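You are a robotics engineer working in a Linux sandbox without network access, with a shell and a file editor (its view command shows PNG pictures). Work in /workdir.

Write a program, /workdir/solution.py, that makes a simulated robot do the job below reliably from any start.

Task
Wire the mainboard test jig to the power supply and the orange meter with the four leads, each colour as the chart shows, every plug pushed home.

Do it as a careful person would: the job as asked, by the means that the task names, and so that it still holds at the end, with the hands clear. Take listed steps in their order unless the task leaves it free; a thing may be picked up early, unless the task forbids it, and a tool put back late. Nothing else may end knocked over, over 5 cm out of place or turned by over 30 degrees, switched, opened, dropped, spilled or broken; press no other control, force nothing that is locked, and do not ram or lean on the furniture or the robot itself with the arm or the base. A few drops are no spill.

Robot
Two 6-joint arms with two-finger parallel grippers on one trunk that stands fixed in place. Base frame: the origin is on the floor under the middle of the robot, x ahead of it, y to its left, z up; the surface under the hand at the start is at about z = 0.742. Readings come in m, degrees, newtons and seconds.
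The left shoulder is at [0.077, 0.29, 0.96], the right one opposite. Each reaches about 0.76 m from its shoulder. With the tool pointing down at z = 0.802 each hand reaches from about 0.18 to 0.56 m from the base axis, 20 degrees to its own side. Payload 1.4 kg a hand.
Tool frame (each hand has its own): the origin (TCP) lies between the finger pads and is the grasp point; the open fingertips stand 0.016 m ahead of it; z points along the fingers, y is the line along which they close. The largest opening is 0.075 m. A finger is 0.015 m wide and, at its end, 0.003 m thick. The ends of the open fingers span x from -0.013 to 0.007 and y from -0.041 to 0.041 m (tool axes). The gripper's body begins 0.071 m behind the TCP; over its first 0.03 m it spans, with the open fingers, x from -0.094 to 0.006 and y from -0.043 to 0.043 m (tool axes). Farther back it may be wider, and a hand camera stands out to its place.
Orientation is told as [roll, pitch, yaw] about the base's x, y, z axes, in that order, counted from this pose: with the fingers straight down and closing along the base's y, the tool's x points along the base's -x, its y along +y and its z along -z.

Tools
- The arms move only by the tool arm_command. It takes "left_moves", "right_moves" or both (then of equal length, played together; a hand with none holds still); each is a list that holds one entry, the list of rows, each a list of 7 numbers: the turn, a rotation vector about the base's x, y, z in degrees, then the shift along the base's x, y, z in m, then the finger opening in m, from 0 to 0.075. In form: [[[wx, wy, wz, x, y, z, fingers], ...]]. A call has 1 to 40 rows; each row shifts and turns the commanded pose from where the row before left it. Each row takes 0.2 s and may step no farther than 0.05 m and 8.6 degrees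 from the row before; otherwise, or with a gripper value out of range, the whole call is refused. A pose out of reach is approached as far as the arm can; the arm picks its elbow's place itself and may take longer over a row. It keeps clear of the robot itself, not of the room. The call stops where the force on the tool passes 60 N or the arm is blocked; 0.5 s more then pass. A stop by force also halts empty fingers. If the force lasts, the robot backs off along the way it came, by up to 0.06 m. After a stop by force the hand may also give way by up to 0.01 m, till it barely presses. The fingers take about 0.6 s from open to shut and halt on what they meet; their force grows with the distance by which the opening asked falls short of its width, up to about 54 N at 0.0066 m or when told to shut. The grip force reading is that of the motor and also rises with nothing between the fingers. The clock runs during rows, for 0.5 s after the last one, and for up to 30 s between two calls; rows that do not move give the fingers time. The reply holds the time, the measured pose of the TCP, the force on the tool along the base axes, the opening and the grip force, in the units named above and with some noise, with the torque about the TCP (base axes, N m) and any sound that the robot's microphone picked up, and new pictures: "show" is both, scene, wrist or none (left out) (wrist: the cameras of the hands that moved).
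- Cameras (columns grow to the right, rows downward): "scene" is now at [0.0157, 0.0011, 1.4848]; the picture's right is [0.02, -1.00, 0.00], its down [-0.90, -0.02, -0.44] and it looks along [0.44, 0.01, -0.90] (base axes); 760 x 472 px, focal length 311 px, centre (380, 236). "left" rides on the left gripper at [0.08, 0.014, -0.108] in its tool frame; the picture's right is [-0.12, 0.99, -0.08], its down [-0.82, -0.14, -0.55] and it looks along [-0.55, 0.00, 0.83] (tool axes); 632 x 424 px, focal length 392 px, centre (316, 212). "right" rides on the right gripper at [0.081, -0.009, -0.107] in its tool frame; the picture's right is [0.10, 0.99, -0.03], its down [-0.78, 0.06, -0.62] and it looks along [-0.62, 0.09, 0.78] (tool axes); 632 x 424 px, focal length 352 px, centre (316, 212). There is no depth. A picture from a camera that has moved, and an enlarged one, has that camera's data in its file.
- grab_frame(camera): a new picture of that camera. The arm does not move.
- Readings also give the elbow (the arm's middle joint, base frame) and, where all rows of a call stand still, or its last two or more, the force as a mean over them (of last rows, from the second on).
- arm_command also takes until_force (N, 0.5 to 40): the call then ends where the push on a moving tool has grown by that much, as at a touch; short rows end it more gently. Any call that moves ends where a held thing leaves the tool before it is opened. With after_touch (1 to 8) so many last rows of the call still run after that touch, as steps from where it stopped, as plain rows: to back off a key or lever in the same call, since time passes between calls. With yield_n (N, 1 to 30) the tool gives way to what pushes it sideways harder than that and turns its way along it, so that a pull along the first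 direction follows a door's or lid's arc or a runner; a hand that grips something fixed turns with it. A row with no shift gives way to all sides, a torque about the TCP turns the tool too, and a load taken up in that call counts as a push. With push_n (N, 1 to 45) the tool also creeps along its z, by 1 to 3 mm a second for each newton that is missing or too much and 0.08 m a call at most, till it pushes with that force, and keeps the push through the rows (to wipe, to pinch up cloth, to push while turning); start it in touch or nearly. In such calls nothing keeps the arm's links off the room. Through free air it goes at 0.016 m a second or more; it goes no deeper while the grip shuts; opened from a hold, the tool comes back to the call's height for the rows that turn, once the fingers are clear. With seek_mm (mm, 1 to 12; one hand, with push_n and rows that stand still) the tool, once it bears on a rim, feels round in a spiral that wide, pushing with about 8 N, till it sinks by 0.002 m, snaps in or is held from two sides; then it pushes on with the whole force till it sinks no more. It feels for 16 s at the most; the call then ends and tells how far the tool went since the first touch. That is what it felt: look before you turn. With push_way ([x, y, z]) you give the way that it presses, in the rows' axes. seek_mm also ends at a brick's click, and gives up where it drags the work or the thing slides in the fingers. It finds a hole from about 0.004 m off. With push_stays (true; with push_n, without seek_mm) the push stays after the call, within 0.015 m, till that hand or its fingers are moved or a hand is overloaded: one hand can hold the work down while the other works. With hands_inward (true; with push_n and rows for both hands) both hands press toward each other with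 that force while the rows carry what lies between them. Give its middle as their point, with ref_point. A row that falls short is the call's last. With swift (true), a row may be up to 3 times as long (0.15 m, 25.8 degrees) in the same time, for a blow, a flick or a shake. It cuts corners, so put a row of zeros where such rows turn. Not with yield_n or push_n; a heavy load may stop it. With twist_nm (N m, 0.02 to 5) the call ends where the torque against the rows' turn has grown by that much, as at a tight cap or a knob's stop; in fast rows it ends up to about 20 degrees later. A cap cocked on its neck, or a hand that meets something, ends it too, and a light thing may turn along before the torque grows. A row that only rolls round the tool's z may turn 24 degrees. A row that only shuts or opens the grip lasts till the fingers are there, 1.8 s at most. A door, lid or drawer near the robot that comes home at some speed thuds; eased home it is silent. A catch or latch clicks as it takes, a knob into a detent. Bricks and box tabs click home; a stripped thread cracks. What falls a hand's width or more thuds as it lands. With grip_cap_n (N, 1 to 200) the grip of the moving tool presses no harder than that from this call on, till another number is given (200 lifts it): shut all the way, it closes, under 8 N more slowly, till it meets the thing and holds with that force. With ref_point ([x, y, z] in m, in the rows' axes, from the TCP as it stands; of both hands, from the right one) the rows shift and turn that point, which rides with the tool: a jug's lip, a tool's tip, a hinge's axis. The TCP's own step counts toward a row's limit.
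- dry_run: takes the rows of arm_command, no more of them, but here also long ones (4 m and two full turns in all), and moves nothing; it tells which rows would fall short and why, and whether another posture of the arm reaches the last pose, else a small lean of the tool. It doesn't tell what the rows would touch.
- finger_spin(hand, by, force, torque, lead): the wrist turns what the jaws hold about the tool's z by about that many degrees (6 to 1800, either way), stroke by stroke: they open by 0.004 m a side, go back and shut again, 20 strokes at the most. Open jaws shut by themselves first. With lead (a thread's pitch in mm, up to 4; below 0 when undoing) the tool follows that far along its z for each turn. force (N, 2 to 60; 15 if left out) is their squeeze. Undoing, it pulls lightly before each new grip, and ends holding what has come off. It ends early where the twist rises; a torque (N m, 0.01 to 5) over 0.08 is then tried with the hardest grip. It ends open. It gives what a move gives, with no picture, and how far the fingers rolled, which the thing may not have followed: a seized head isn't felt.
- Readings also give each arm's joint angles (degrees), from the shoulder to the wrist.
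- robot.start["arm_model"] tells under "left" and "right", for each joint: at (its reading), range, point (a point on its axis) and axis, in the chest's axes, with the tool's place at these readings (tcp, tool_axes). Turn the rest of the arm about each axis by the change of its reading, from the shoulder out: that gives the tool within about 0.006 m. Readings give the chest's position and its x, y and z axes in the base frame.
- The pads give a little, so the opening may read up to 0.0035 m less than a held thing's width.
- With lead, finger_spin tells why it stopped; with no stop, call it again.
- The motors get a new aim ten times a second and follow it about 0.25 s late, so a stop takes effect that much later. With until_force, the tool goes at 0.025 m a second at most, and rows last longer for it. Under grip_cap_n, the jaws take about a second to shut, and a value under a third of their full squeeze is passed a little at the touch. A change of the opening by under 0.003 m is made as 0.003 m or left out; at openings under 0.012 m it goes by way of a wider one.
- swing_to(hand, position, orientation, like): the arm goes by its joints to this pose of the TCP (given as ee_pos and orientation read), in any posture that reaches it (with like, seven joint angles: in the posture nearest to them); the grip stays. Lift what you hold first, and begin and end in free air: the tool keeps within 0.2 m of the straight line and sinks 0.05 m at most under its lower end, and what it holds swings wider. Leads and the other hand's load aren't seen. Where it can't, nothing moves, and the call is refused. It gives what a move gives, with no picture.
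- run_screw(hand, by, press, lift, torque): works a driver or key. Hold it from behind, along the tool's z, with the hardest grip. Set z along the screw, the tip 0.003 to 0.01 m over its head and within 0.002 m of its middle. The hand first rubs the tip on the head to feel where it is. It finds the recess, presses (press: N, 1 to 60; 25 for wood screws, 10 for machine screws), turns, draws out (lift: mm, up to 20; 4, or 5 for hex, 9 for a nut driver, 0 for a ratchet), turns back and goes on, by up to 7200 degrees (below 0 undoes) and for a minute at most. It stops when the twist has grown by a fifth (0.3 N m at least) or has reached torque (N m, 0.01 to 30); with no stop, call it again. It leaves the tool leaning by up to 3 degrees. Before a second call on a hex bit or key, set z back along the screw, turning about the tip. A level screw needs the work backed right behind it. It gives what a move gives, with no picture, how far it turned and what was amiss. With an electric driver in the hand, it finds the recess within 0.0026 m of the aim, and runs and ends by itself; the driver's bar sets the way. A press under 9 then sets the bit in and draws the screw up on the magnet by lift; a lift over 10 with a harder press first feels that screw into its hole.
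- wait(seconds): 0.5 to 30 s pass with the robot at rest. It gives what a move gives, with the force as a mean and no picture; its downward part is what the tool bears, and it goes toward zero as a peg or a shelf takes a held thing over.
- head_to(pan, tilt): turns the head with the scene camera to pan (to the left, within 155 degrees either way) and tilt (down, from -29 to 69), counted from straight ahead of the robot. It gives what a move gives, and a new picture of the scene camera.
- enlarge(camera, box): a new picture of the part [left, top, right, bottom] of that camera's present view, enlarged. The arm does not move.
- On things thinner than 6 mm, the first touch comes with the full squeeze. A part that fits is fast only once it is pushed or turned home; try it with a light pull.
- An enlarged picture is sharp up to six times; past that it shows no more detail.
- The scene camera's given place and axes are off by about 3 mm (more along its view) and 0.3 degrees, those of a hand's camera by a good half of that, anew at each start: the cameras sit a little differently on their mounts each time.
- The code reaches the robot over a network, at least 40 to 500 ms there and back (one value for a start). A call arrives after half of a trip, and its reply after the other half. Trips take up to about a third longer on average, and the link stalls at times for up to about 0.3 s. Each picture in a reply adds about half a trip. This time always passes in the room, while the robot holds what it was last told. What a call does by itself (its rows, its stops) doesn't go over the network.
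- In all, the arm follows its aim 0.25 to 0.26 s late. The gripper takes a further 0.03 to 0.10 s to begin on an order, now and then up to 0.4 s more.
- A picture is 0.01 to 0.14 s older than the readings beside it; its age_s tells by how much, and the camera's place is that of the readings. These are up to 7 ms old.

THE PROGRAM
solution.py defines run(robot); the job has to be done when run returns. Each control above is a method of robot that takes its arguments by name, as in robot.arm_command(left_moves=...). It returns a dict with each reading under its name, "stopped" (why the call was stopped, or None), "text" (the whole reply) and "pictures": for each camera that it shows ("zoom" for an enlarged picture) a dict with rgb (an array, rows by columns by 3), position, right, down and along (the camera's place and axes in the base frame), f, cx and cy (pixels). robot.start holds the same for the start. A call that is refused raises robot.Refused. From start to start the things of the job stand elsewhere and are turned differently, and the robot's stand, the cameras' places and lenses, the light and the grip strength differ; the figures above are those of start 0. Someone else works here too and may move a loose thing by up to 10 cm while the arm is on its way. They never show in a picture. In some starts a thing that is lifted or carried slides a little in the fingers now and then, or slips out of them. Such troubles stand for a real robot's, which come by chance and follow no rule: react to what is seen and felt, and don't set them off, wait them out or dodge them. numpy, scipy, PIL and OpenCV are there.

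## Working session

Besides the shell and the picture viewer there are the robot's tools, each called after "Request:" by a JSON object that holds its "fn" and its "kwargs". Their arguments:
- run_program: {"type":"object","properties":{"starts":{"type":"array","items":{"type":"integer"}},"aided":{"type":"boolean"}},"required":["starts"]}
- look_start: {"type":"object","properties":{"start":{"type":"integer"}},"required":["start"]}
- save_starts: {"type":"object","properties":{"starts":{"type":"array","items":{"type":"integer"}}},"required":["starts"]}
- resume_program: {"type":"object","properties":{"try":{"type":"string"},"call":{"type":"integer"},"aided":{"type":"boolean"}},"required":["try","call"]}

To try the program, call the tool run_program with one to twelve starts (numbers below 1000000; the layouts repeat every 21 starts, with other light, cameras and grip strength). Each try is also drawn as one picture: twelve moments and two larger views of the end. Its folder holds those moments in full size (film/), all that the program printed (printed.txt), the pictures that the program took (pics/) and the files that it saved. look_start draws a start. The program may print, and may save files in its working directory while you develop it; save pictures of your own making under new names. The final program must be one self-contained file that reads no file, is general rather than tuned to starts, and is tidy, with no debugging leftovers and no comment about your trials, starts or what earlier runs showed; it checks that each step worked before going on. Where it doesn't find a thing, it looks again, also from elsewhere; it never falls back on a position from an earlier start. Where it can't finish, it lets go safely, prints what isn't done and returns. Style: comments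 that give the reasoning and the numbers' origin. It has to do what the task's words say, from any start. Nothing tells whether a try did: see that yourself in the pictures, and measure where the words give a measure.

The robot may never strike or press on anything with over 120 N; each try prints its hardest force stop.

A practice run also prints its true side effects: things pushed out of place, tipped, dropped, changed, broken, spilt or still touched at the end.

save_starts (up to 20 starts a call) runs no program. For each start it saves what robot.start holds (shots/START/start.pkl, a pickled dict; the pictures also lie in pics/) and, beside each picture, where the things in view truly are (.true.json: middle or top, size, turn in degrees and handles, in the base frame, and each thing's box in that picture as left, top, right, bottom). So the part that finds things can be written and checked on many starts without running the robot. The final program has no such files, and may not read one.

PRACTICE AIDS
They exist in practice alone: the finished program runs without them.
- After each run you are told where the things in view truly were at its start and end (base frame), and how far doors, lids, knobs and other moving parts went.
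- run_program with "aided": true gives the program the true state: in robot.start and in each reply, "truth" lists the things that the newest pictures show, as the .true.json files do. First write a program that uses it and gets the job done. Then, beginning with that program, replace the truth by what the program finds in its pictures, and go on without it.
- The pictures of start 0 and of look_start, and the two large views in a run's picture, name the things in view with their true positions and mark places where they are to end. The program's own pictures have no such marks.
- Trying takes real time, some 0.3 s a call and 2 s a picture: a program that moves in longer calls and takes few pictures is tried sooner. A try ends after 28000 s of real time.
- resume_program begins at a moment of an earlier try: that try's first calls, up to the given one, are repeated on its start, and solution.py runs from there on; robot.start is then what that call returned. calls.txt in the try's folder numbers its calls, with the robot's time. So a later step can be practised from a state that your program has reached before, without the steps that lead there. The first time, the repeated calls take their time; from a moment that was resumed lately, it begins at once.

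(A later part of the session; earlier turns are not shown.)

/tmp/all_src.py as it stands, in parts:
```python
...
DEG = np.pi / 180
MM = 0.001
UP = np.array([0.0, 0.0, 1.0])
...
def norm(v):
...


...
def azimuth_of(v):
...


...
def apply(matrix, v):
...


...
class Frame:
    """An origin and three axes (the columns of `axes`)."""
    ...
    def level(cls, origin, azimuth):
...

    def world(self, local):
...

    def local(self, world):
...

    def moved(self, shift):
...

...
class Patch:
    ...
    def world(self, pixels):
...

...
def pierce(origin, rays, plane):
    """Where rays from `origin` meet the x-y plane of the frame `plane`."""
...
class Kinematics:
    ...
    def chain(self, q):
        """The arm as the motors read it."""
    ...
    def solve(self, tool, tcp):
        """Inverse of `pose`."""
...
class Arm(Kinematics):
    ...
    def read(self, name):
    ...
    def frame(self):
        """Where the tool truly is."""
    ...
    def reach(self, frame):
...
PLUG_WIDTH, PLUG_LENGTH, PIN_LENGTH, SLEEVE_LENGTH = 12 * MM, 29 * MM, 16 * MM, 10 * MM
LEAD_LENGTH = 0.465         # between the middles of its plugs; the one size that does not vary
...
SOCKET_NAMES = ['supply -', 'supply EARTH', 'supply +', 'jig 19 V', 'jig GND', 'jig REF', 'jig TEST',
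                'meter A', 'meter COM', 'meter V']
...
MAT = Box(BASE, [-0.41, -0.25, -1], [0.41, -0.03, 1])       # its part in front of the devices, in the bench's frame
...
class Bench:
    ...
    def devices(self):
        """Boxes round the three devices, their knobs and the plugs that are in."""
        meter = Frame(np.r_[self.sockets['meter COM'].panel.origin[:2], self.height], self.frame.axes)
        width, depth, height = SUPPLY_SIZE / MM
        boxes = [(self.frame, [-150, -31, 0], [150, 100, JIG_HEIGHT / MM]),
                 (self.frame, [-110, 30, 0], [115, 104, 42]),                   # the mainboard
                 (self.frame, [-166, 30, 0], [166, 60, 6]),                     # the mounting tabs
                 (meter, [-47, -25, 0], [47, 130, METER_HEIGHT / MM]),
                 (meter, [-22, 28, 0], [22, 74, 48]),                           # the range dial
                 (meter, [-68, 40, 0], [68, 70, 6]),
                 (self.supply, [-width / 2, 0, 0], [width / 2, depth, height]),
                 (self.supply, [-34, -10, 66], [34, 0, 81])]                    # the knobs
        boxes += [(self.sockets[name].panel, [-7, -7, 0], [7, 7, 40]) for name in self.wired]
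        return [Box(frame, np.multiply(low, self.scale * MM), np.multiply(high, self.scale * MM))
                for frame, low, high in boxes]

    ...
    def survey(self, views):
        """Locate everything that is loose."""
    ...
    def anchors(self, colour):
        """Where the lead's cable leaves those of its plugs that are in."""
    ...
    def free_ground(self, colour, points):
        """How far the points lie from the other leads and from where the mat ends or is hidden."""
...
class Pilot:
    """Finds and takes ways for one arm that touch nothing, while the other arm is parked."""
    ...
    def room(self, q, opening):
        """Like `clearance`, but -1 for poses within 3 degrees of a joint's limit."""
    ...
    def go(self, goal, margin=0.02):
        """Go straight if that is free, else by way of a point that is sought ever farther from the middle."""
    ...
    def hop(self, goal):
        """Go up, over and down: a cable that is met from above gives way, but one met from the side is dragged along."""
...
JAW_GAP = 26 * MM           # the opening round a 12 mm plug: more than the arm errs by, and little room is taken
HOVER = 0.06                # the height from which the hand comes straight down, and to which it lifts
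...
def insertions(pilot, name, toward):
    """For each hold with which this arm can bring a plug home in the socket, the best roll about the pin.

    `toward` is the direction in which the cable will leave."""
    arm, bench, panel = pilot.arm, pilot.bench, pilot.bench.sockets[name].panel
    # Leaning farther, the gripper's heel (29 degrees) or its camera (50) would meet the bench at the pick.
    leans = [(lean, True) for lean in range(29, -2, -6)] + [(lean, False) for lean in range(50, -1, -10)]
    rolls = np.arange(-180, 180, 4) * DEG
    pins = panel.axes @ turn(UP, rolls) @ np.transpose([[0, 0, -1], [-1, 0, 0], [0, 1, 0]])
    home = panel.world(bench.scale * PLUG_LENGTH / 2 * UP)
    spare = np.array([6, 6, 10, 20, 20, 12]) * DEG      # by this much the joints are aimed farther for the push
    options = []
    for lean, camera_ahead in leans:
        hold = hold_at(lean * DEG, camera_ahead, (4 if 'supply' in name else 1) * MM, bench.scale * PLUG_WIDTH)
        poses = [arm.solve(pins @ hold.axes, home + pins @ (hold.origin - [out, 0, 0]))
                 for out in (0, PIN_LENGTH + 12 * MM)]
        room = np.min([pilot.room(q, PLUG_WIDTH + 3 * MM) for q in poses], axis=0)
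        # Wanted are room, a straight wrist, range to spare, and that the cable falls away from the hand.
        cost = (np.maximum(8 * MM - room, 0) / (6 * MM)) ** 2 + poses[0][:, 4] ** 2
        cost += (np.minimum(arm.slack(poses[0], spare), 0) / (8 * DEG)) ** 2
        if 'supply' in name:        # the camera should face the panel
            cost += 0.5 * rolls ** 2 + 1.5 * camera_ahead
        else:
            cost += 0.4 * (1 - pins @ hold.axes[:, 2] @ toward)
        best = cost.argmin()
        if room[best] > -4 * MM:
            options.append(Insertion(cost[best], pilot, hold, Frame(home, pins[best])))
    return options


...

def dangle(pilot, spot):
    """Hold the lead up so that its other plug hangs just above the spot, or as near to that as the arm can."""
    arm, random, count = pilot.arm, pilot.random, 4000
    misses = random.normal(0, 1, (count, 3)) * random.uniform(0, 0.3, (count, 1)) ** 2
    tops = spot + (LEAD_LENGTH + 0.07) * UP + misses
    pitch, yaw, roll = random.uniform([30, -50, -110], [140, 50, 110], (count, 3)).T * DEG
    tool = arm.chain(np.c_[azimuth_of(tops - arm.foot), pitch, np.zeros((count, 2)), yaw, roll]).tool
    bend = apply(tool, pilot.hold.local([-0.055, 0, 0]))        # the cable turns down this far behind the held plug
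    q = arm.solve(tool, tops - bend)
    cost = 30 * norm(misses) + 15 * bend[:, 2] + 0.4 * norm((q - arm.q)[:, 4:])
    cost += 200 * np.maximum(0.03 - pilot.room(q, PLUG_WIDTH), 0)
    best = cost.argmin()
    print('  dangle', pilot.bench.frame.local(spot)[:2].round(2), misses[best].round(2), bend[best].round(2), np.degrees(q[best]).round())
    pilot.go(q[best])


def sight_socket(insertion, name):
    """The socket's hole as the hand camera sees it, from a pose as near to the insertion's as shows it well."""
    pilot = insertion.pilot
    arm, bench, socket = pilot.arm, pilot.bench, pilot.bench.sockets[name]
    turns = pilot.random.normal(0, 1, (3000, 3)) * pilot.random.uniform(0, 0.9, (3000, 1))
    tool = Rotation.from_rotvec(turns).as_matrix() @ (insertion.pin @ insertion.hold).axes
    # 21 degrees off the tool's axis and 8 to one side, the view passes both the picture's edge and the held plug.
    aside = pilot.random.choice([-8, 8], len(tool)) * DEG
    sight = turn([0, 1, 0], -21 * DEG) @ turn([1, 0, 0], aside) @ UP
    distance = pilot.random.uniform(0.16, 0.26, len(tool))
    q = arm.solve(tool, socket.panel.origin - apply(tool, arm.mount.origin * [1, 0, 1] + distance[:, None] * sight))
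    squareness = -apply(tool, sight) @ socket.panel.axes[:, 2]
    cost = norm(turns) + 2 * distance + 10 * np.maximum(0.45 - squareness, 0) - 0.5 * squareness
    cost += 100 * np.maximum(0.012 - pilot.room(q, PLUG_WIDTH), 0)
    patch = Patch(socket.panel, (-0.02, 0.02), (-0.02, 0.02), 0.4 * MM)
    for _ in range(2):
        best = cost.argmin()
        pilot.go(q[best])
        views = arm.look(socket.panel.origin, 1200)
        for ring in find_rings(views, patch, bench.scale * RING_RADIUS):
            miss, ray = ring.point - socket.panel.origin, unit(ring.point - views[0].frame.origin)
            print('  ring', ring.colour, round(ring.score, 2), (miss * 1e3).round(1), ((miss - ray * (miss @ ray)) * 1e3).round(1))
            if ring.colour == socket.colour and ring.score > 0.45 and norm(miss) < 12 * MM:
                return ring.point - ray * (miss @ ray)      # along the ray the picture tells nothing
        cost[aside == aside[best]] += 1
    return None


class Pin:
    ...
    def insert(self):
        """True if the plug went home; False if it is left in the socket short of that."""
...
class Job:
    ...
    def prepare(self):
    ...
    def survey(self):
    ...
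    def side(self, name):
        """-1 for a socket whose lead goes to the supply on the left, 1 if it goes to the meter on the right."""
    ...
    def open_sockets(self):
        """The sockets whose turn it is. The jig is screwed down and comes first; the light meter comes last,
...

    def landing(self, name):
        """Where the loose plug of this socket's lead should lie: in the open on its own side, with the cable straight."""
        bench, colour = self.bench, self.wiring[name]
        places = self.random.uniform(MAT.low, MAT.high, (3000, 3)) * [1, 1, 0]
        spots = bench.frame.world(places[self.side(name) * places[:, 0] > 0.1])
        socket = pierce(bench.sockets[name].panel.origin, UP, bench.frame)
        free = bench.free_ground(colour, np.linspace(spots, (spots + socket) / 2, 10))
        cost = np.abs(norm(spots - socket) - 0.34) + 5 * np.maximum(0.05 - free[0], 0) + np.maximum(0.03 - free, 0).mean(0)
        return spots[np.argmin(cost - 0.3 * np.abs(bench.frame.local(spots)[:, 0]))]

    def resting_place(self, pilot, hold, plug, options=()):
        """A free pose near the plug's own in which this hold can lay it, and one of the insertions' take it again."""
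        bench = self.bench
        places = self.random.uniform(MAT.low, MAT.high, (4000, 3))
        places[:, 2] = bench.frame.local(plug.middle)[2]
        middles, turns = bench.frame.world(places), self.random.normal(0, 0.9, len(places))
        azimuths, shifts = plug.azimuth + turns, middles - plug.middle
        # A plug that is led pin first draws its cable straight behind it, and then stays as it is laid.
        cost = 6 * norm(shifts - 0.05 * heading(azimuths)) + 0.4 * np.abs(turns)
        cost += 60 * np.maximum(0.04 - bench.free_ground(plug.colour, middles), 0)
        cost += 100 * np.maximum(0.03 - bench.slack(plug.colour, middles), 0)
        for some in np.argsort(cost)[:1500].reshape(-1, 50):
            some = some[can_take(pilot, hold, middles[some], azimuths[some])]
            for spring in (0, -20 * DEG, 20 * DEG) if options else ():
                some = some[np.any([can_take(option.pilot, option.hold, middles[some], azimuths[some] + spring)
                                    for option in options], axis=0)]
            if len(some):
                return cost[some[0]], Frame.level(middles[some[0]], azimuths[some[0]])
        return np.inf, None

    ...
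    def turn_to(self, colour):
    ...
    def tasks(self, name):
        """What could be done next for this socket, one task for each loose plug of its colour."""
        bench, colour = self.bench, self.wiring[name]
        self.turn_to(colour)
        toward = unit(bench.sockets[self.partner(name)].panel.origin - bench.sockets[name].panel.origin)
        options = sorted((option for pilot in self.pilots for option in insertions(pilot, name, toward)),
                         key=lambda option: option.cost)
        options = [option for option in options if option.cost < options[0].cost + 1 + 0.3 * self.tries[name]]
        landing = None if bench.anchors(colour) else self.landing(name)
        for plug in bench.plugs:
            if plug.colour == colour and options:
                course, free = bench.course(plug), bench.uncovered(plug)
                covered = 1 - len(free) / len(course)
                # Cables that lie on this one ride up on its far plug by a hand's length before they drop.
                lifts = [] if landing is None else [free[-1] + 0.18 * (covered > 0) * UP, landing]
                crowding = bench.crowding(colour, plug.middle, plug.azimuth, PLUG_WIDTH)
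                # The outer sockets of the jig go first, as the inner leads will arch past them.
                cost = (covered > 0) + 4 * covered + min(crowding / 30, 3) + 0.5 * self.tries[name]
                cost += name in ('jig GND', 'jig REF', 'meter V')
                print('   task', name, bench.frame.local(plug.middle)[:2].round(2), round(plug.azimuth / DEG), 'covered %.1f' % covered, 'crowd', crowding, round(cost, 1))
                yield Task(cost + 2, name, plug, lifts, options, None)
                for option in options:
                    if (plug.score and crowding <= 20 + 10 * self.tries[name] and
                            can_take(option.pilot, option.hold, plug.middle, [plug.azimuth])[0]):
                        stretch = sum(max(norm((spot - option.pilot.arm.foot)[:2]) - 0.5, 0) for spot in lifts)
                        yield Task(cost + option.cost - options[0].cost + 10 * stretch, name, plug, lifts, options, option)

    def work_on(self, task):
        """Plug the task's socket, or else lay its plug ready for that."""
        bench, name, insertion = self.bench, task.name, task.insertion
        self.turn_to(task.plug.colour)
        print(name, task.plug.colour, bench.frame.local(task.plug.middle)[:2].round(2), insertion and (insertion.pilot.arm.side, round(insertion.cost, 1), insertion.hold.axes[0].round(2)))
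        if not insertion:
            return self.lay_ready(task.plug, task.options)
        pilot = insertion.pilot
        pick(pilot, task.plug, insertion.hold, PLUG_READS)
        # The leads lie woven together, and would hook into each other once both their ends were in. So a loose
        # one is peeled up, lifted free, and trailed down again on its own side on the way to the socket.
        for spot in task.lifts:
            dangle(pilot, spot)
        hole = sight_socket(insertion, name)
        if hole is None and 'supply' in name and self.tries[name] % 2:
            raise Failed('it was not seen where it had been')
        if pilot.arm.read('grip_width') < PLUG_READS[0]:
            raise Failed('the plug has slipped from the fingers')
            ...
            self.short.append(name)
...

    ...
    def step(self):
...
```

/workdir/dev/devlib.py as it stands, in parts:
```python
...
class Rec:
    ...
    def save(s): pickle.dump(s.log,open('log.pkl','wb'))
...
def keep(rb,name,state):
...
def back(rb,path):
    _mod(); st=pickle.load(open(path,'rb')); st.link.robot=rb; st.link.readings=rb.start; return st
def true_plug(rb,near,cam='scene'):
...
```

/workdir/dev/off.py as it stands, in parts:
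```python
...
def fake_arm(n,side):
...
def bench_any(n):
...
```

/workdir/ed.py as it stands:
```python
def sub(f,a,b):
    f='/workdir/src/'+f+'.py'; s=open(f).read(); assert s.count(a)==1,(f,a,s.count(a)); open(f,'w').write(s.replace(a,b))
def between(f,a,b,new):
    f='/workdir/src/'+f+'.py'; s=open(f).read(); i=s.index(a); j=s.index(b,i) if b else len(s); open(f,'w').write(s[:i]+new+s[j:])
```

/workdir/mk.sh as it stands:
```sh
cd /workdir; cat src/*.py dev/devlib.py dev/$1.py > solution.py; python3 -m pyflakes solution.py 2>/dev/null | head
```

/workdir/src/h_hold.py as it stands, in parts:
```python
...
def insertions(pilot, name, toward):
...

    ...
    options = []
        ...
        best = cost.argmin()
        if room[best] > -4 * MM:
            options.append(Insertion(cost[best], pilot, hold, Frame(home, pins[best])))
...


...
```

View /workdir/view/a.png

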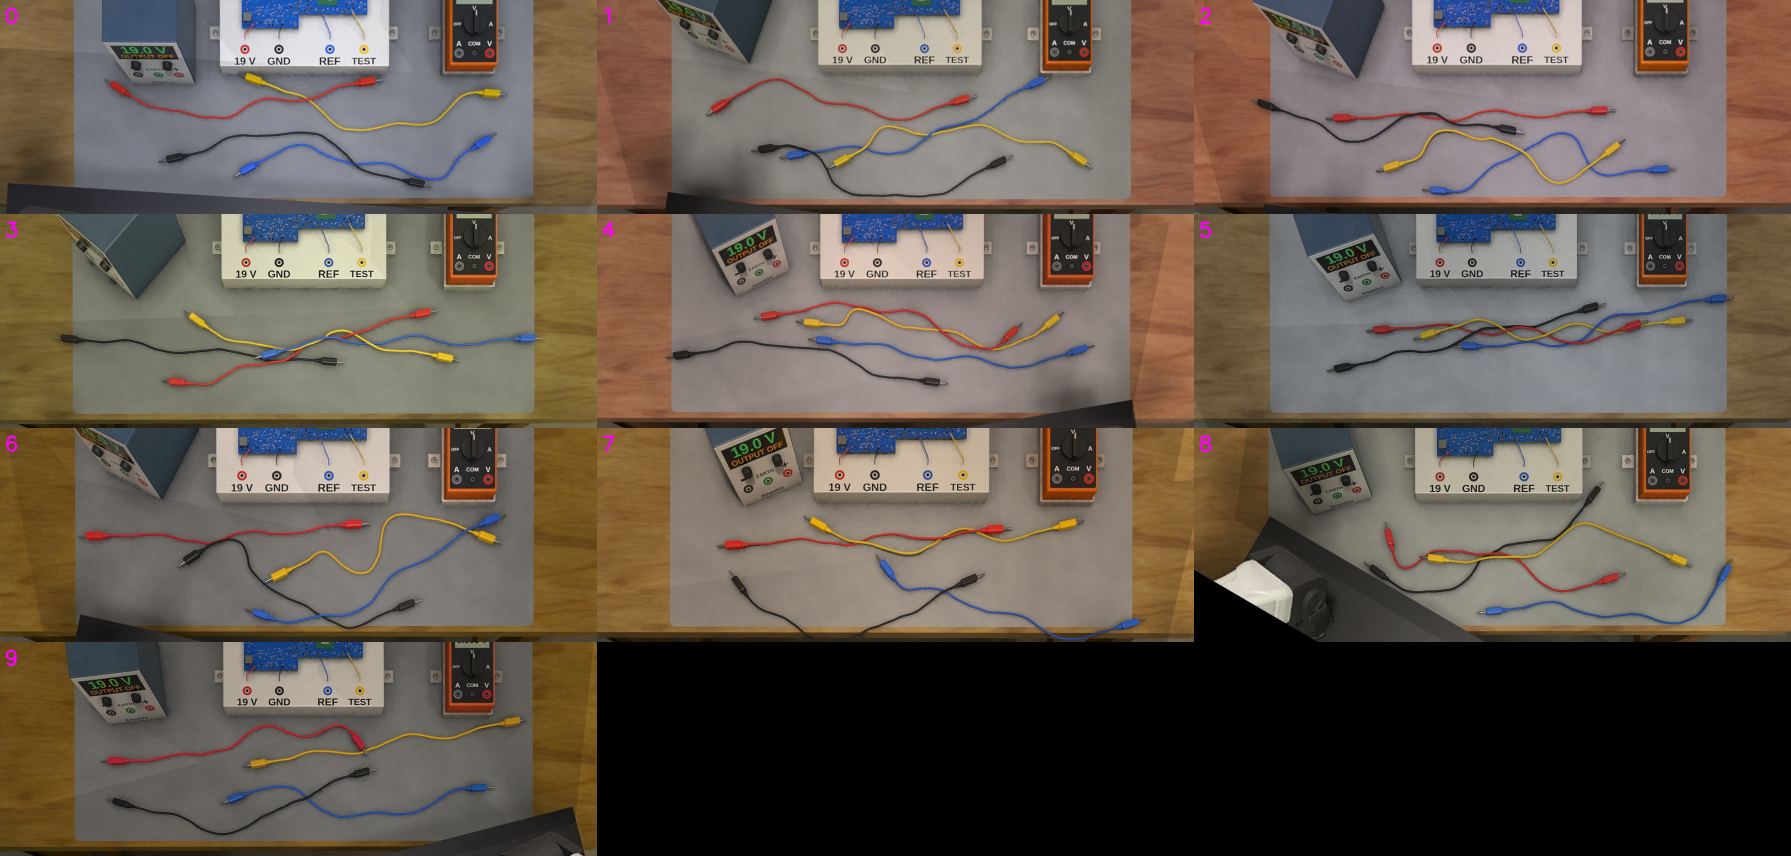

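```bash
cd /workdir && cat > /tmp/e.py <<'E'
import sys; sys.path.insert(0,'/workdir')
from ed import *
between('i_skill','def dangle(','def sight_socket','''def dangle(pilot, top):
    """Hold the lead so that its cable hangs down from that point, or as near to it as the arm can."""
    arm, random, count = pilot.arm, pilot.random, 6000
    misses = random.normal(0, 1, (count, 3)) * random.uniform(0, 0.3, (count, 1)) ** 2
    pitch, yaw, roll = random.uniform([30, -50, -110], [170, 50, 110], (count, 3)).T * DEG
    tool = arm.chain(np.c_[azimuth_of(top + misses - arm.foot), pitch, np.zeros((count, 2)), yaw, roll]).tool
    bend = apply(tool, pilot.hold.local([-0.055, 0, 0]))        # the cable turns down this far behind the held plug
    q = arm.solve(tool, top + misses - bend)
    # With the fingers raised, the cable would fall back over the hand.
    cost = 30 * norm(misses) + 15 * bend[:, 2] + 2 * np.maximum(tool[:, 2, 2], 0) + 0.5 * norm((q - arm.q)[:, 3:])
    cost += 200 * np.maximum(0.03 - pilot.room(q, PLUG_WIDTH), 0)
    best = cost.argmin()
    print('  dangle', pilot.bench.frame.local(top).round(2), misses[best].round(2), bend[best].round(2), np.degrees(q[best]).round(), tool[best, 2, 2].round(2))
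    pilot.go(q[best])


''')
sub('j_job','''                # Cables that lie on this one ride up on its far plug by a hand's length before they drop.
                lifts = [] if landing is None else [free[-1] + 0.18 * (covered > 0) * UP, landing]
''','''                # Cables that lie on this one ride up on its far plug by a hand's length before they drop.
                lifts = trail and [free[-1] + (LEAD_LENGTH + 0.07 + 0.18 * (covered > 0)) * UP, *trail]
''')
sub('j_job','''        landing = None if bench.anchors(colour) else self.landing(name)
''','''        trail = [] if bench.anchors(colour) else self.trail(name)
''')
between('j_job','    def landing(','    def resting_place','''    def trail(self, name):
        """Points from which a lead is to hang on its way to this socket, so that its lower plug comes to lie in the
        open on the lead's own side, with the cable straight and in front of the devices."""
        bench, colour = self.bench, self.wiring[name]
        places = self.random.uniform(MAT.low, MAT.high, (3000, 3)) * [1, 1, 0]
        spots = bench.frame.world(places[self.side(name) * places[:, 0] > 0.1])
        front = pierce(bench.sockets[name].panel.world([0, -0.11, 0]), UP, bench.frame)
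        free = bench.free_ground(colour, np.linspace(spots, (spots + front) / 2, 10))
        cost = 5 * np.maximum(0.06 - free[0], 0) + np.maximum(0.03 - free, 0).mean(0)
        cost += np.abs(norm(spots - front) - 0.28) - 0.3 * np.abs(bench.frame.local(spots)[:, 0])
        spot = spots[cost.argmin()]
        return [spot + along * (front - spot) + height * LEAD_LENGTH * UP
                for along, height in ((0, 1.1), (0.1, 0.78), (0.75, 0.45))]

''')
sub('j_job','''        for spot in task.lifts:
            dangle(pilot, spot)''','''        for top in task.lifts:
            dangle(pilot, top)''')
sub('e_bench','''                 (self.supply, [-34, -10, 66], [34, 0, 81])]                    # the knobs''','''                 (self.supply, [-34, -10, 66], [-18, 0, 81]),                   # the knobs
                 (self.supply, [18, -10, 66], [34, 0, 81])]''')
sub('h_hold','range(29, -2, -6)','range(29, -8, -6)')
E
python3 /tmp/e.py
cat > t3.py <<'E'
exec(open('/workdir/dev/off.py').read())
for n in map(int,sys.argv[1:]):
    b=bench_any(n); job=Job.__new__(Job); job.bench=b; job.wiring=b.wiring; job.tries=dict.fromkeys(SOCKET_NAMES,0); job.random=np.random.default_rng(0)
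    job.pilots=[Pilot(fake_arm(n,s),b) for s in ('left','right')]
    print('==',n); t=time.time()
    T=min([t for name in job.open_sockets() for t in job.tasks(name)],key=lambda t:t.cost); print(T.name,time.time()-t)
    if T.insertion:
        p=T.insertion.pilot; job.turn_to(T.plug.colour); p.arm.opening=JAW_GAP; print(p.arm.side,T.insertion.hold.axes[0])
        p.hop(p.arm.reach((Frame.level(T.plug.middle,T.plug.azimuth)@T.insertion.hold).moved(HOVER*UP))); p.hold=T.insertion.hold; p.arm.opening=0
        for x in T.lifts: dangle(p,x)
        p.hold=None
    for name in ('supply -','supply +','meter COM','meter V'):
        job.turn_to(job.wiring[name]); b.plugs=[]
        o=sorted([o for p in job.pilots for o in insertions(p,name,-b.frame.axes[:,0])],key=lambda o:o.cost)
        print(name,[(x.pilot.arm.side[0],'AB'[int(x.hold.axes[0,0]<0)]+'%.0f'%np.degrees(np.arcsin(x.hold.axes[0,2])),'%.1f'%x.cost) for x in o[:4]])
E
python3 t3.py 0 3 5 8 | grep -v task; python3 t4.py | head -14
```

```text
== 0
jig GND 5.943159818649292
left [0.8746 0.     0.4848]
  dangle [ 0.2  -0.22  0.54] [0.01 0.03 0.01] [-0.02 -0.01  0.04] [-69.  20.  28.  61.  -0.  33.] -0.35
  dangle [-0.32 -0.15  0.51] [-0. -0.  0.] [ 0.   -0.05 -0.02] [-34. -35.  79.  84. -54.  83.] -0.37
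  dangle [-0.29 -0.15  0.36] [-0. -0. -0.] [-0.01 -0.04 -0.02] [-33. -23.  93.  97. -42.  78.] -0.73
  dangle [-0.11 -0.12  0.21] [ 0.  0. -0.] [-0.02 -0.04 -0.03] [-58.  16.  92.  81. -47.  60.] -0.68
supply - [('l', 'B20', '4.2')]
supply + [('r', 'A17', '2.2'), ('r', 'A11', '2.3'), ('r', 'A5', '2.4'), ('r', 'A-1', '2.7')]
meter COM [('r', 'A29', '0.4'), ('r', 'B50', '0.5'), ('l', 'A29', '0.7'), ('r', 'B40', '1.0')]
meter V [('r', 'A29', '0.4'), ('r', 'B50', '0.5'), ('r', 'B40', '0.7'), ('r', 'A23', '1.4')]
== 3
jig GND 6.103013753890991
left [-0.6428  0.      0.766 ]
  dangle [-0.04 -0.16  0.72] [-0. -0.  0.] [-0.03 -0.03 -0.01] [-47.   2.  28.  46. -36. -66.] 0.18
  dangle [-0.31 -0.18  0.51] [-0. -0.  0.] [-0.01 -0.03 -0.02] [-11. -40.  95.  35. -43. -44.] -0.0
  dangle [-0.29 -0.17  0.36] [ 0. -0. -0.] [-0.02 -0.03 -0.02] [-20. -37. 113.  34. -49. -38.] -0.23
  dangle [-0.11 -0.13  0.21] [ 0. -0. -0.] [-0.04 -0.01 -0.02] [-45.   6. 104.  29. -56. -41.] -0.43
supply - [('l', 'B50', '0.4'), ('l', 'A23', '2.7'), ('l', 'A29', '2.8'), ('l', 'A17', '2.9')]
supply + [('l', 'B50', '0.3'), ('l', 'B40', '0.4'), ('l', 'B30', '2.1'), ('l', 'A23', '3.0')]
meter COM [('r', 'A29', '0.4'), ('r', 'B50', '0.6'), ('r', 'B40', '1.0'), ('r', 'A23', '1.7')]
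meter V [('r', 'A29', '0.4'), ('r', 'B50', '0.6'), ('r', 'B40', '0.8'), ('r', 'A23', '1.7')]
== 5
jig GND 5.974247932434082
left [0.8746 0.     0.4848]
  dangle [ 0.   -0.1   0.72] [ 0. -0. -0.] [-0.02 -0.04  0.01] [-47.   7.  31.  37. -40.  87.] 0.18
  dangle [-0.31 -0.18  0.51] [-0. -0.  0.] [ 0.03 -0.04 -0.01] [ -8. -32.  98.  34. -59. 101.] -0.09
  dangle [-0.29 -0.17  0.36] [-0. -0. -0.] [ 0.02 -0.04 -0.01] [-13. -35. 125.  25. -58.  88.] -0.23
  dangle [-0.11 -0.13  0.21] [0. 0. 0.] [-0.01 -0.04 -0.03] [-40.   2. 115.  39. -56.  82.] -0.52
supply - [('l', 'B50', '0.2'), ('l', 'B40', '0.8'), ('l', 'B30', '2.2'), ('l', 'B20', '4.3')]
supply + [('l', 'B50', '0.1'), ('r', 'B50', '0.2'), ('r', 'B40', '0.4'), ('l', 'B40', '1.4')]
meter COM [('r', 'A29', '0.3'), ('r', 'B50', '0.6'), ('l', 'A29', '0.6'), ('r', 'B40', '1.2')]
meter V [('r', 'A29', '0.3'), ('r', 'B50', '0.6'), ('l', 'A29', '0.7'), ('r', 'B40', '0.8')]
== 8
jig TEST 6.126720666885376
right [0.8746 0.     0.4848]
  dangle [-0.11 -0.13  0.54] [-0.   -0.02 -0.01] [-0.03  0.01  0.04] [ 67.  19.  34.  54.   1. -38.] -0.33
  dangle [ 0.36 -0.09  0.51] [-0. -0. -0.] [-0.02  0.04 -0.01] [  19.   15.   39.   61.   15. -105.] -0.43
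  dangle [ 0.33 -0.09  0.36] [-0.  0. -0.] [-0.02  0.04 -0.02] [  26.   21.   50.   71.   29. -102.] -0.71
  dangle [ 0.17 -0.11  0.21] [-0.  0.  0.] [-0.02  0.03 -0.03] [ 52.  29.  75.  55.  52. -86.] -0.59
supply - []
supply + [('l', 'A11', '2.3'), ('l', 'A5', '2.3'), ('l', 'A-1', '2.5'), ('l', 'A17', '2.5')]
meter COM [('r', 'A29', '0.4'), ('r', 'B50', '0.7'), ('l', 'A29', '0.7'), ('r', 'B40', '1.1')]
meter V [('r', 'A29', '0.4'), ('r', 'B50', '0.7'), ('l', 'A29', '0.7'), ('r', 'B40', '0.9')]
[0.2429 0.4261 0.7815] [-0.683  -0.7304  0.    ]
left A 29 roll -76 slack 20 room -50 box 14 [-22.  60. 116.  75. -50.  98.]
left A 17 roll -72 slack 17 room -34 box 14 [-16.  56. 112.  79. -43. 101.]
left A 5 roll -64 slack 10 room -19 box 14 [ -9.  49. 110.  79. -36. 108.]
left A -5 roll -60 slack 6 room -6 box 0 [ -3.  47. 106.  82. -29. 112.]
left A -15 roll -60 slack 5 room -20 box 6 [  2.  50.  99.  89. -24. 113.]
left A -25 roll -64 slack 2 room -33 box 6 [  5.  57.  89.  99. -19. 110.]
left B 50 roll -80 slack 14 room -53 box 14 [-19.  61. 112.  74. -74. -76.]
left B 40 roll -80 slack 18 room -56 box 14 [-14.  62. 105.  83. -68. -77.]
left B 29 roll -68 slack 28 room -31 box 14 [ -8.  49. 108.  72. -60. -65.]
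left B 17 roll 4 slack 13 room -28 box 6 [ 36.  -4. 142.  24.   1. -11.]
left B 5 roll 36 slack 27 room -26 box 14 [ 61.  18. 129.  38.  36.  14.]
left B -5 roll 44 slack 36 room -25 box 14 [ 63.  31. 116.  54.  40.  25.]
left B -15 roll 68 slack 15 room -15 box 6 [67. 57. 93. 87. 49. 57.]
```

```bash
cd /workdir && cat > /tmp/e.py <<'E'
import sys; sys.path.insert(0,'/workdir')
from ed import *
sub('h_hold','if room[best] > -4 * MM:','if room[best] > -10 * MM:')
E
python3 /tmp/e.py; python3 t3.py 8 | grep -v task | tail -4
cat > dev/d6.py <<'E'
RESUME=('/workdir/runs/032_start5/s0.pkl',98)
STEPS=4
def run(robot):
    global dangle
    rb=Rec(robot); d0=dangle; snaps=[0]
    def dangle(pilot,spot):
        d0(pilot,spot); r=rb.head_to(pan=0,tilt=45); im=r['pictures']['scene']['rgb']
        cv2.imwrite('hang_%d_%d.jpg'%(sum(job.tries.values()),snaps[0]%4),np.uint8(im)[...,::-1]); snaps[0]+=1
    try:
        if RESUME: job=back(rb,RESUME[0]); rb.base=RESUME[1]; job.short=[]
        else:
            job=Job(rb); job.prepare(); job.survey(); keep(rb,'s0',job)
        for i in range(STEPS):
            if not job.open_sockets(): break
            job.step(); keep(rb,'s%d'%sum(job.tries.values()),job)
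        print('OPEN',job.open_sockets())
    except Exception:
        import traceback; print(traceback.format_exc()[-900:])
    finally:
        rb.save(); print(' '*3000)
E
bash mk.sh d6
```

```text
supply - [('l', 'A-7', '8.8')]
supply + [('l', 'A11', '2.3'), ('l', 'A5', '2.3'), ('l', 'A-1', '2.5'), ('l', 'A17', '2.5')]
meter COM [('r', 'A29', '0.4'), ('r', 'B50', '0.7'), ('l', 'A29', '0.7'), ('r', 'B40', '1.1')]
meter V [('r', 'A29', '0.4'), ('r', 'B50', '0.7'), ('l', 'A29', '0.7'), ('r', 'B40', '0.9')]
```

Request:
{"fn": "resume_program", "kwargs": {"try": "032_start5", "call": 98}}

```text
start 5: the program ran to its end; ended at 215 s after 1 calls; force stops 0; side effects: none; picture: runs/033_start5/film.png
truly, at the start (base frame, m): red patch lead middle [0.395, 0.059, 0.75]; red banana plug middle [0.406, 0.292, 0.751], turned 3.0 degrees; red banana plug middle [0.399, -0.17, 0.755], turned 15.0 degrees; yellow patch lead middle [0.399, -0.018, 0.75]; yellow banana plug middle [0.393, 0.209, 0.751], turned 15.0 degrees; yellow banana plug middle [0.404, -0.249, 0.751], turned 2.0 degrees; black patch lead middle [0.387, 0.134, 0.749]; black banana plug middle [0.34, 0.364, 0.751], turned 10.0 degrees; black banana plug middle [0.435, -0.096, 0.751], turned 13.0 degrees; blue patch lead middle [0.4, -0.094, 0.749]; blue banana plug middle [0.372, 0.137, 0.751], turned -1.0 degrees; blue banana plug middle [0.441, -0.324, 0.751], turned 2.0 degrees; small power supply middle [0.536, 0.316, 0.806], turned -73.0 degrees; orange meter middle [0.537, -0.218, 0.763], turned -92.0 degrees
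truly, at the end (base frame, m): red patch lead middle [0.395, 0.059, 0.75]; red banana plug middle [0.406, 0.292, 0.751], turned 3.0 degrees; red banana plug middle [0.399, -0.17, 0.755], turned 15.0 degrees; yellow patch lead middle [0.399, -0.018, 0.75]; yellow banana plug middle [0.393, 0.209, 0.751], turned 15.0 degrees; yellow banana plug middle [0.404, -0.249, 0.751], turned 2.0 degrees; black patch lead middle [0.387, 0.134, 0.749]; black banana plug middle [0.34, 0.364, 0.751], turned 10.0 degrees; black banana plug middle [0.435, -0.096, 0.751], turned 13.0 degrees; blue patch lead middle [0.4, -0.094, 0.749]; blue banana plug middle [0.372, 0.137, 0.751], turned -1.0 degrees; blue banana plug middle [0.441, -0.324, 0.751], turned 2.0 degrees; small power supply middle [0.536, 0.316, 0.806], turned -73.0 degrees
```

```bash
cd /workdir && cat runs/033_start5/printed.txt | head -30; ls runs/033_start5; grep -n RESUME runs/031_start0/solution.py runs/028_start3/solution.py
```

```text
   task jig 19 V [ 0.24 -0.1 ] 287 covered 0.7 crowd 64 5.8
   task jig 19 V [-0.21 -0.11] 91 covered 0.7 crowd 4 4.0
   task jig GND [-0.28 -0.17] 99 covered 0.4 crowd 0 3.5
   task jig GND [ 0.17 -0.07] 285 covered 0.7 crowd 0 4.9
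   task jig REF [-0.05 -0.14] 88 covered 0.6 crowd 80 7.0
   task jig REF [ 0.39 -0.05] 273 covered 0.4 crowd 0 3.7
   task jig TEST [ 0.32 -0.09] 274 covered 0.9 crowd 0 4.4
   task jig TEST [-0.12 -0.11] 105 covered 0.7 crowd 156 6.8
jig GND black [-0.28 -0.17] ('left', 0.6, array([0.87, 0.  , 0.48]))
^^^^^^^^^^^^^^^^^^^^^^^^^^^^^^^
  File "solution.py", line 1139, in pick
    if descend(pilot, grasp, -4 * MM) < 7 * MM:     # they may stand on a cable, but on nothing thicker
       ~~~~~~~^^^^^^^^^^^^^^^^^^^^^^^
  File "solution.py", line 1123, in descend
    pilot.hop(arm.reach(grasp.moved(HOVER * UP)))
    ~~~~~~~~~^^^^^^^^^^^^^^^^^^^^^^^^^^^^^^^^^^^^
  File "solution.py", line 933, in hop
    self.go(pose)
    ~~~~~~~^^^^^^
  File "solution.py", line 918, in go
    return arm.move(path)
           ~~~~~~~~^^^^^^
  File "solution.py", line 374, in move
    self.play(path)
    ~~~~~~~~~^^^^^^
  File "solution.py", line 366, in play
    reply = self.link.call('arm_command', **{self.side + '_moves': [rows[first:first + 40]]})
  File "solution.py", line 286, in call
    self.snaps += 'snap' in str(reply.get('heard'))
    ^^^^^^^^^^
calls.txt
film
film.png
log.pkl
pics
printed.txt
solution.py
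```

```bash
cd /workdir && sed -i 's/st.link.readings=rb.start; return st/st.link.readings=rb.start; st.link.snaps=0; return st/' dev/devlib.py && bash mk.sh d6
```

```text
(no output)
```

Request:
{"fn": "resume_program", "kwargs": {"try": "032_start5", "call": 98}}

```text
start 5: the program ran to its end; ended at 664 s after 247 calls; force stops 0; side effects: none; picture: runs/034_start5/film.png
truly, at the start (base frame, m): red patch lead middle [0.395, 0.059, 0.75]; red banana plug middle [0.406, 0.292, 0.751], turned 3.0 degrees; red banana plug middle [0.399, -0.17, 0.755], turned 15.0 degrees; yellow patch lead middle [0.399, -0.018, 0.75]; yellow banana plug middle [0.393, 0.209, 0.751], turned 15.0 degrees; yellow banana plug middle [0.404, -0.249, 0.751], turned 2.0 degrees; black patch lead middle [0.387, 0.134, 0.749]; black banana plug middle [0.34, 0.364, 0.751], turned 10.0 degrees; black banana plug middle [0.435, -0.096, 0.751], turned 13.0 degrees; blue patch lead middle [0.4, -0.094, 0.749]; blue banana plug middle [0.372, 0.137, 0.751], turned -1.0 degrees; blue banana plug middle [0.441, -0.324, 0.751], turned 2.0 degrees; small power supply middle [0.536, 0.316, 0.806], turned -73.0 degrees; orange meter middle [0.537, -0.218, 0.763], turned -92.0 degrees
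truly, at the end (base frame, m): red patch lead middle [0.388, 0.237, 0.799]; red banana plug middle [0.507, 0.171, 0.78], turned 42.0 degrees; red banana plug middle [0.327, 0.402, 0.753], turned -163.0 degrees; yellow patch lead middle [0.385, -0.063, 0.776]; yellow banana plug middle [0.352, -0.254, 0.751], turned -166.0 degrees; yellow banana plug middle [0.5, -0.024, 0.78], turned -63.0 degrees; black patch lead middle [0.422, 0.141, 0.771]; black banana plug middle [0.505, 0.115, 0.781], turned 72.0 degrees; black banana plug middle [0.366, 0.331, 0.751], turned -179.0 degrees; blue patch lead middle [0.398, -0.059, 0.774]; blue banana plug middle [0.292, -0.241, 0.751], turned 81.0 degrees; blue banana plug middle [0.502, 0.032, 0.78], turned -123.0 degrees
```

```bash
cd /workdir; python3 ins.py runs/034_start5; python3 surv.py runs/034_start5 1,2,3,4 0.6
```

```text
== runs/034_start5
jig GND black [-0.28 -0.17] ('left', 0.6, ([0.87, 0.  , 0.48]))
   g10.3  dangle [ 0.   -0.1   0.72] [ 0. -0. -0.] [-0.02 -0.04 -0.01] [-45.   5.  33.  37. -33. 108.] 0.2
  dangle [-0.31 -0.18  0.51] [-0. -0.  0.] [ 0.03 -0.04 -0.02] [ -8. -35. 103.  24. -59. 106.] -0.03
  dangle [-0.29 -0.17  0.36] [-0. -0.  0.] [ 0.02 -0.04 -0.01] [-12. -43. 137.   1. -55. 100.] -0.07
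  dangle [-0.11 -0.13  0.21] [0. 0. 0.] [-0.01 -0.04 -0.02] [-41.  -9. 137.  -2. -53.  91.] -0.38
 r0.88[-0.2 -0.1 -0.3]      |t -4 -2 1 3 3 3 |s(-1) 3.1 3.8 3.6 3.6 4.3 5.2 6.3 |p(-0.2,-2.0) 8 9 13 17 22 |uF10/12 16
 <s1@159> jig REF blue [ 0.39 -0.05] ('right', 0.7, ([-0.64,  0.  ,  0.77]))
   g10.3  dangle [ 0.14 -0.13  0.72] [-0.  0.  0.] [-0.02  0.03  0.01] [ 45.   5.  23.  57.  48. 103.] 0.03
  dangle [ 0.32 -0.17  0.51] [-0.  0.  0.] [-0.01  0.04 -0.01] [ 26. -29.  73.  72.  48.  88.] -0.31
  dangle [ 0.29 -0.16  0.36] [-0. -0. -0.] [-0.02  0.04 -0.01] [ 32. -17.  85.  81.  52.  83.] -0.52
  dangle [ 0.11 -0.12  0.21] [ 0. -0.  0.] [-0.04  0.02 -0.01] [51. 24. 73. 63. 54. 64.] -0.55
 r0.85[-0.7 0.8 -0.3]      |t -2 -2 -1 -1 |s(0) 0.0 -0.1 -0.2 -0.1 -0.1 0.1 2.7 2.7 2.9 |p(-1.6,1.9) 4 6 12 14 15 16 17 23 |uF22/18 15
 <s2@224> jig TEST yellow [ 0.32 -0.09] ('right', 0.6, ([0.87, 0.  , 0.48]))
   g10.3  dangle [ 0.2  -0.1   0.72] [ 0.  0. -0.] [-0.    0.05 -0.  ] [  48.    7.   29.   35.   56. -104.] 0.15
  [240] heard thud stopped None
  dangle [ 0.36 -0.15  0.51] [ 0.  0. -0.] [ 0.01  0.05 -0.02] [ 32. -28.  86.  55.  56. -91.] -0.23
  dangle [ 0.33 -0.14  0.36] [-0. -0.  0.] [-0.01  0.04 -0.02] [ 33. -26. 105.  59.  46. -88.] -0.52
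  dangle [ 0.16 -0.12  0.21] [-0.  0.  0.] [-0.03  0.03 -0.03] [ 53.  26.  80.  78.  48. -78.] -0.65
 r0.76[ 0.5 -1.6 -0.6]      |t -4 -2 0 0 1 |s(0) 0.5 0.9 1.3 1.3 2.3 3.5 4.1 |p(-0.2,-0.9) 6 10 13 17 21 |uF20/12 16
 <s3@284> jig 19 V red [ 0.24 -0.06] ('left', 1.1, ([-0.64,  0.  ,  0.77]))
   g10.0  dangle [ 0.2  -0.13  0.72] [-0. -0.  0.] [-0.01 -0.02 -0.04] [-58.  27.  17.  -2. -22. -14.] 0.67
  dangle [-0.35 -0.18  0.51] [ 0.  0. -0.] [-0.01 -0.02 -0.04] [ 18. -32.  88.  28. -22.  -9.] 0.07
  dangle [-0.33 -0.17  0.36] [ 0. -0. -0.] [-0.02 -0.02 -0.03] [ 20. -38. 115.  22. -10. -14.] -0.18
  dangle [-0.16 -0.13  0.21] [-0.  0. -0.] [-0.04 -0.   -0.02] [-20. -16. 125.  11. -26.  -8.] -0.48
 r0.84[-1. -1.6 -0.5]      |t -4 -2 -2 -2 |s(0) -2.0 -1.9 -1.7 -1.5 -1.7 -1.0 0.6 0.8 1.0 |p(1.8,1.6) 3 8 10 12 16 |uF13/12 13
 <s4@345> OPEN ['supply -', 'supply +']
```

View /workdir/view/a.png

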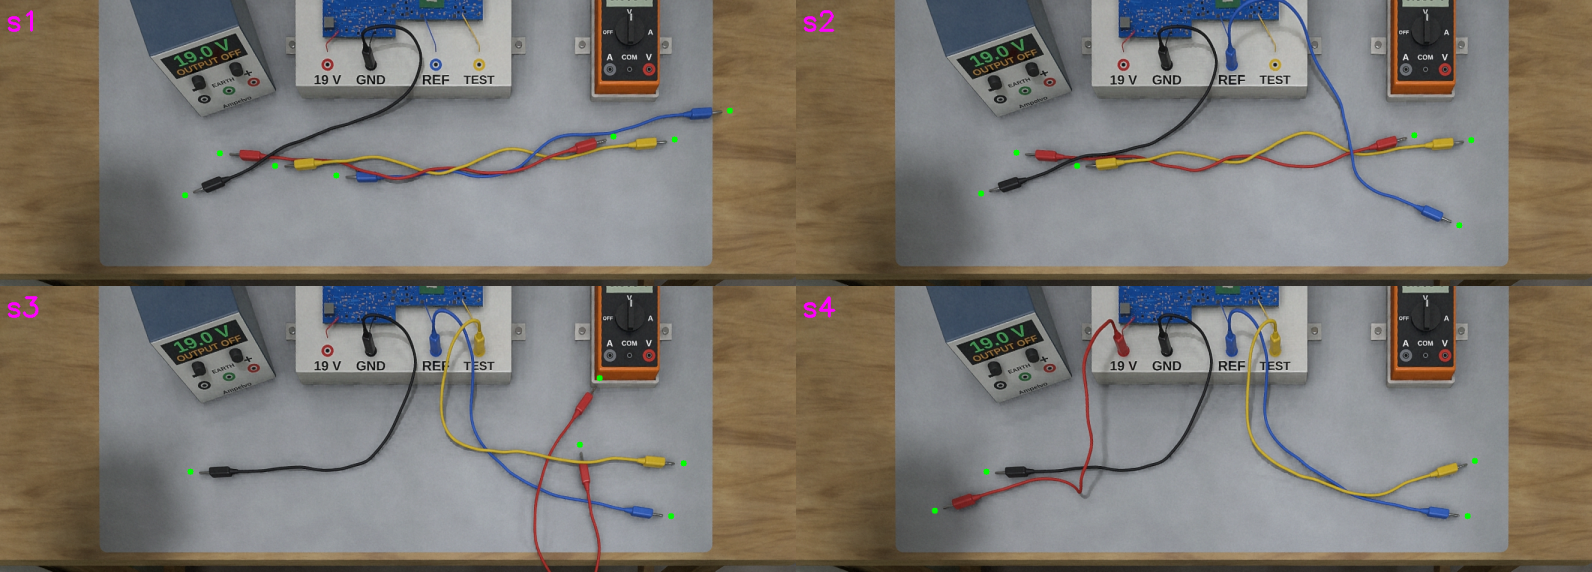

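```bash
cd /workdir && cat mont.py; python3 mont.py 2,760,472 runs/034_start5/hang_3_0.jpg runs/034_start5/hang_3_1.jpg runs/034_start5/hang_1_0.jpg runs/034_start5/hang_2_0.jpg
```

```text
import sys,cv2,numpy as np
def mont(files,out,cols=2,w=760,h=472):
    ims=[]
    for f in files:
        im=cv2.imread(f) if isinstance(f,str) else f
        s=min(w/im.shape[1],h/im.shape[0])
        if s!=1: im=cv2.resize(im,None,fx=s,fy=s,interpolation=cv2.INTER_AREA if s<1 else cv2.INTER_CUBIC)
        c=np.zeros((h,w,3),np.uint8); c[:im.shape[0],:im.shape[1]]=im[:h,:w]
        if isinstance(f,str): cv2.putText(c,f.split('/')[-1][:-4],(3,12),0,0.45,(255,0,255),1)
        ims.append(c)
    while len(ims)%cols: ims.append(np.zeros((h,w,3),np.uint8))
    cv2.imwrite(out,np.vstack([np.hstack(ims[i:i+cols]) for i in range(0,len(ims),cols)]))
if __name__=='__main__':
    cols,w,h=map(int,sys.argv[1].split(','))
    mont(sys.argv[2:],'view/a.png',cols,w,h)
```

View /workdir/view/a.png

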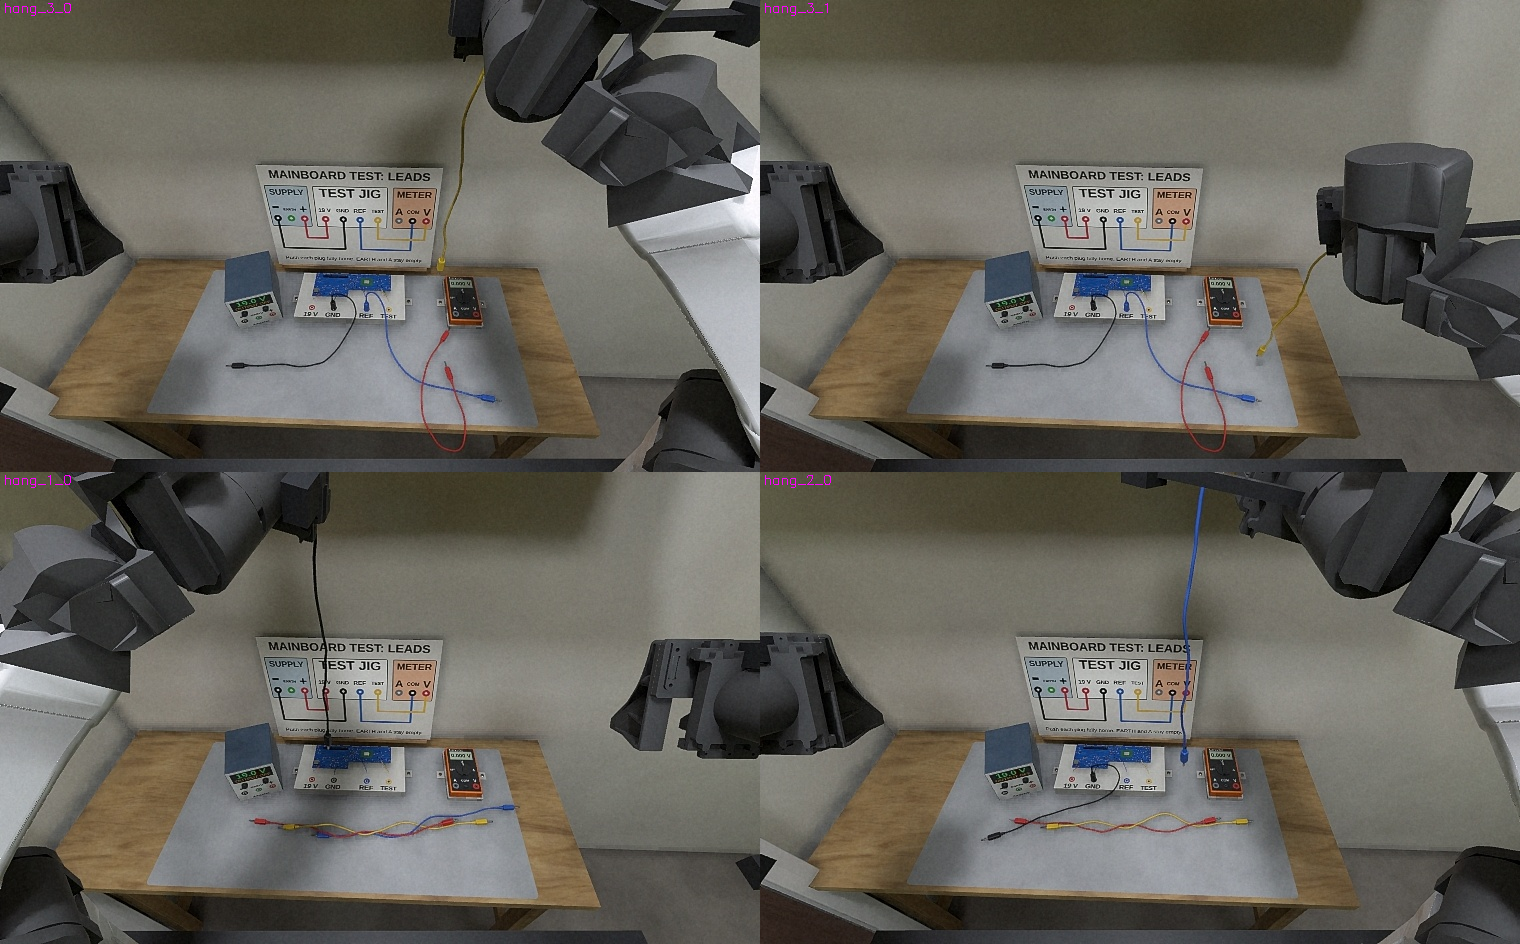

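```bash
cd /workdir && cat > /tmp/e.py <<'E'
import sys; sys.path.insert(0,'/workdir')
from ed import *
sub('j_job','''                # Cables that lie on this one ride up on its far plug by a hand's length before they drop.
                lifts = trail and [free[-1] + (LEAD_LENGTH + 0.07 + 0.18 * (covered > 0)) * UP, *trail]
''','''                # Cables that lie on this one ride up on its far plug by a hand's length before they slide off,
                # and that should be well away from the bench's edge.
                x, y, _ = bench.frame.local(free[-1])
                top = bench.frame.world([x, np.clip(y, -0.14, -0.1), LEAD_LENGTH + 0.07 + 0.18 * (covered > 0)])
                lifts = trail and [top, *trail]
''')
E
python3 /tmp/e.py; sed -i "s#^RESUME=.*#RESUME=('/workdir/runs/034_start5/s4.pkl',345)#; s#^STEPS=.*#STEPS=7#" dev/d6.py; bash mk.sh d6
```

```text
(no output)
```

Request:
{"fn": "resume_program", "kwargs": {"try": "034_start5", "call": 345}}

```text
start 5: the program ran to its end; ended at 1172 s after 334 calls; force stops 1, the hardest at 62 N; side effects: none; picture: runs/035_start5/film.png
truly, at the start (base frame, m): red patch lead middle [0.395, 0.059, 0.75]; red banana plug middle [0.406, 0.292, 0.751], turned 3.0 degrees; red banana plug middle [0.399, -0.17, 0.755], turned 15.0 degrees; yellow patch lead middle [0.399, -0.018, 0.75]; yellow banana plug middle [0.393, 0.209, 0.751], turned 15.0 degrees; yellow banana plug middle [0.404, -0.249, 0.751], turned 2.0 degrees; black patch lead middle [0.387, 0.134, 0.749]; black banana plug middle [0.34, 0.364, 0.751], turned 10.0 degrees; black banana plug middle [0.435, -0.096, 0.751], turned 13.0 degrees; blue patch lead middle [0.4, -0.094, 0.749]; blue banana plug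 middle [0.372, 0.137, 0.751], turned -1.0 degrees; blue banana plug middle [0.441, -0.324, 0.751], turned 2.0 degrees; small power supply middle [0.536, 0.316, 0.806], turned -73.0 degrees; orange meter middle [0.537, -0.218, 0.763], turned -92.0 degrees
truly, at the end (base frame, m): red patch lead middle [0.403, 0.203, 0.78]; red banana plug middle [0.507, 0.171, 0.78], turned 44.0 degrees; red banana plug middle [0.485, 0.267, 0.777], turned 105.0 degrees; yellow patch lead middle [0.385, -0.063, 0.776]; yellow banana plug middle [0.352, -0.254, 0.751], turned -166.0 degrees; yellow banana plug middle [0.5, -0.024, 0.78], turned -63.0 degrees; black patch lead middle [0.414, 0.159, 0.772]; black banana plug middle [0.505, 0.115, 0.781], turned 71.0 degrees; black banana plug middle [0.426, 0.318, 0.753], turned 110.0 degrees; blue patch lead middle [0.398, -0.059, 0.774]; blue banana plug middle [0.292, -0.241, 0.751], turned 81.0 degrees; blue banana plug middle [0.502, 0.032, 0.78], turned -123.0 degrees
```

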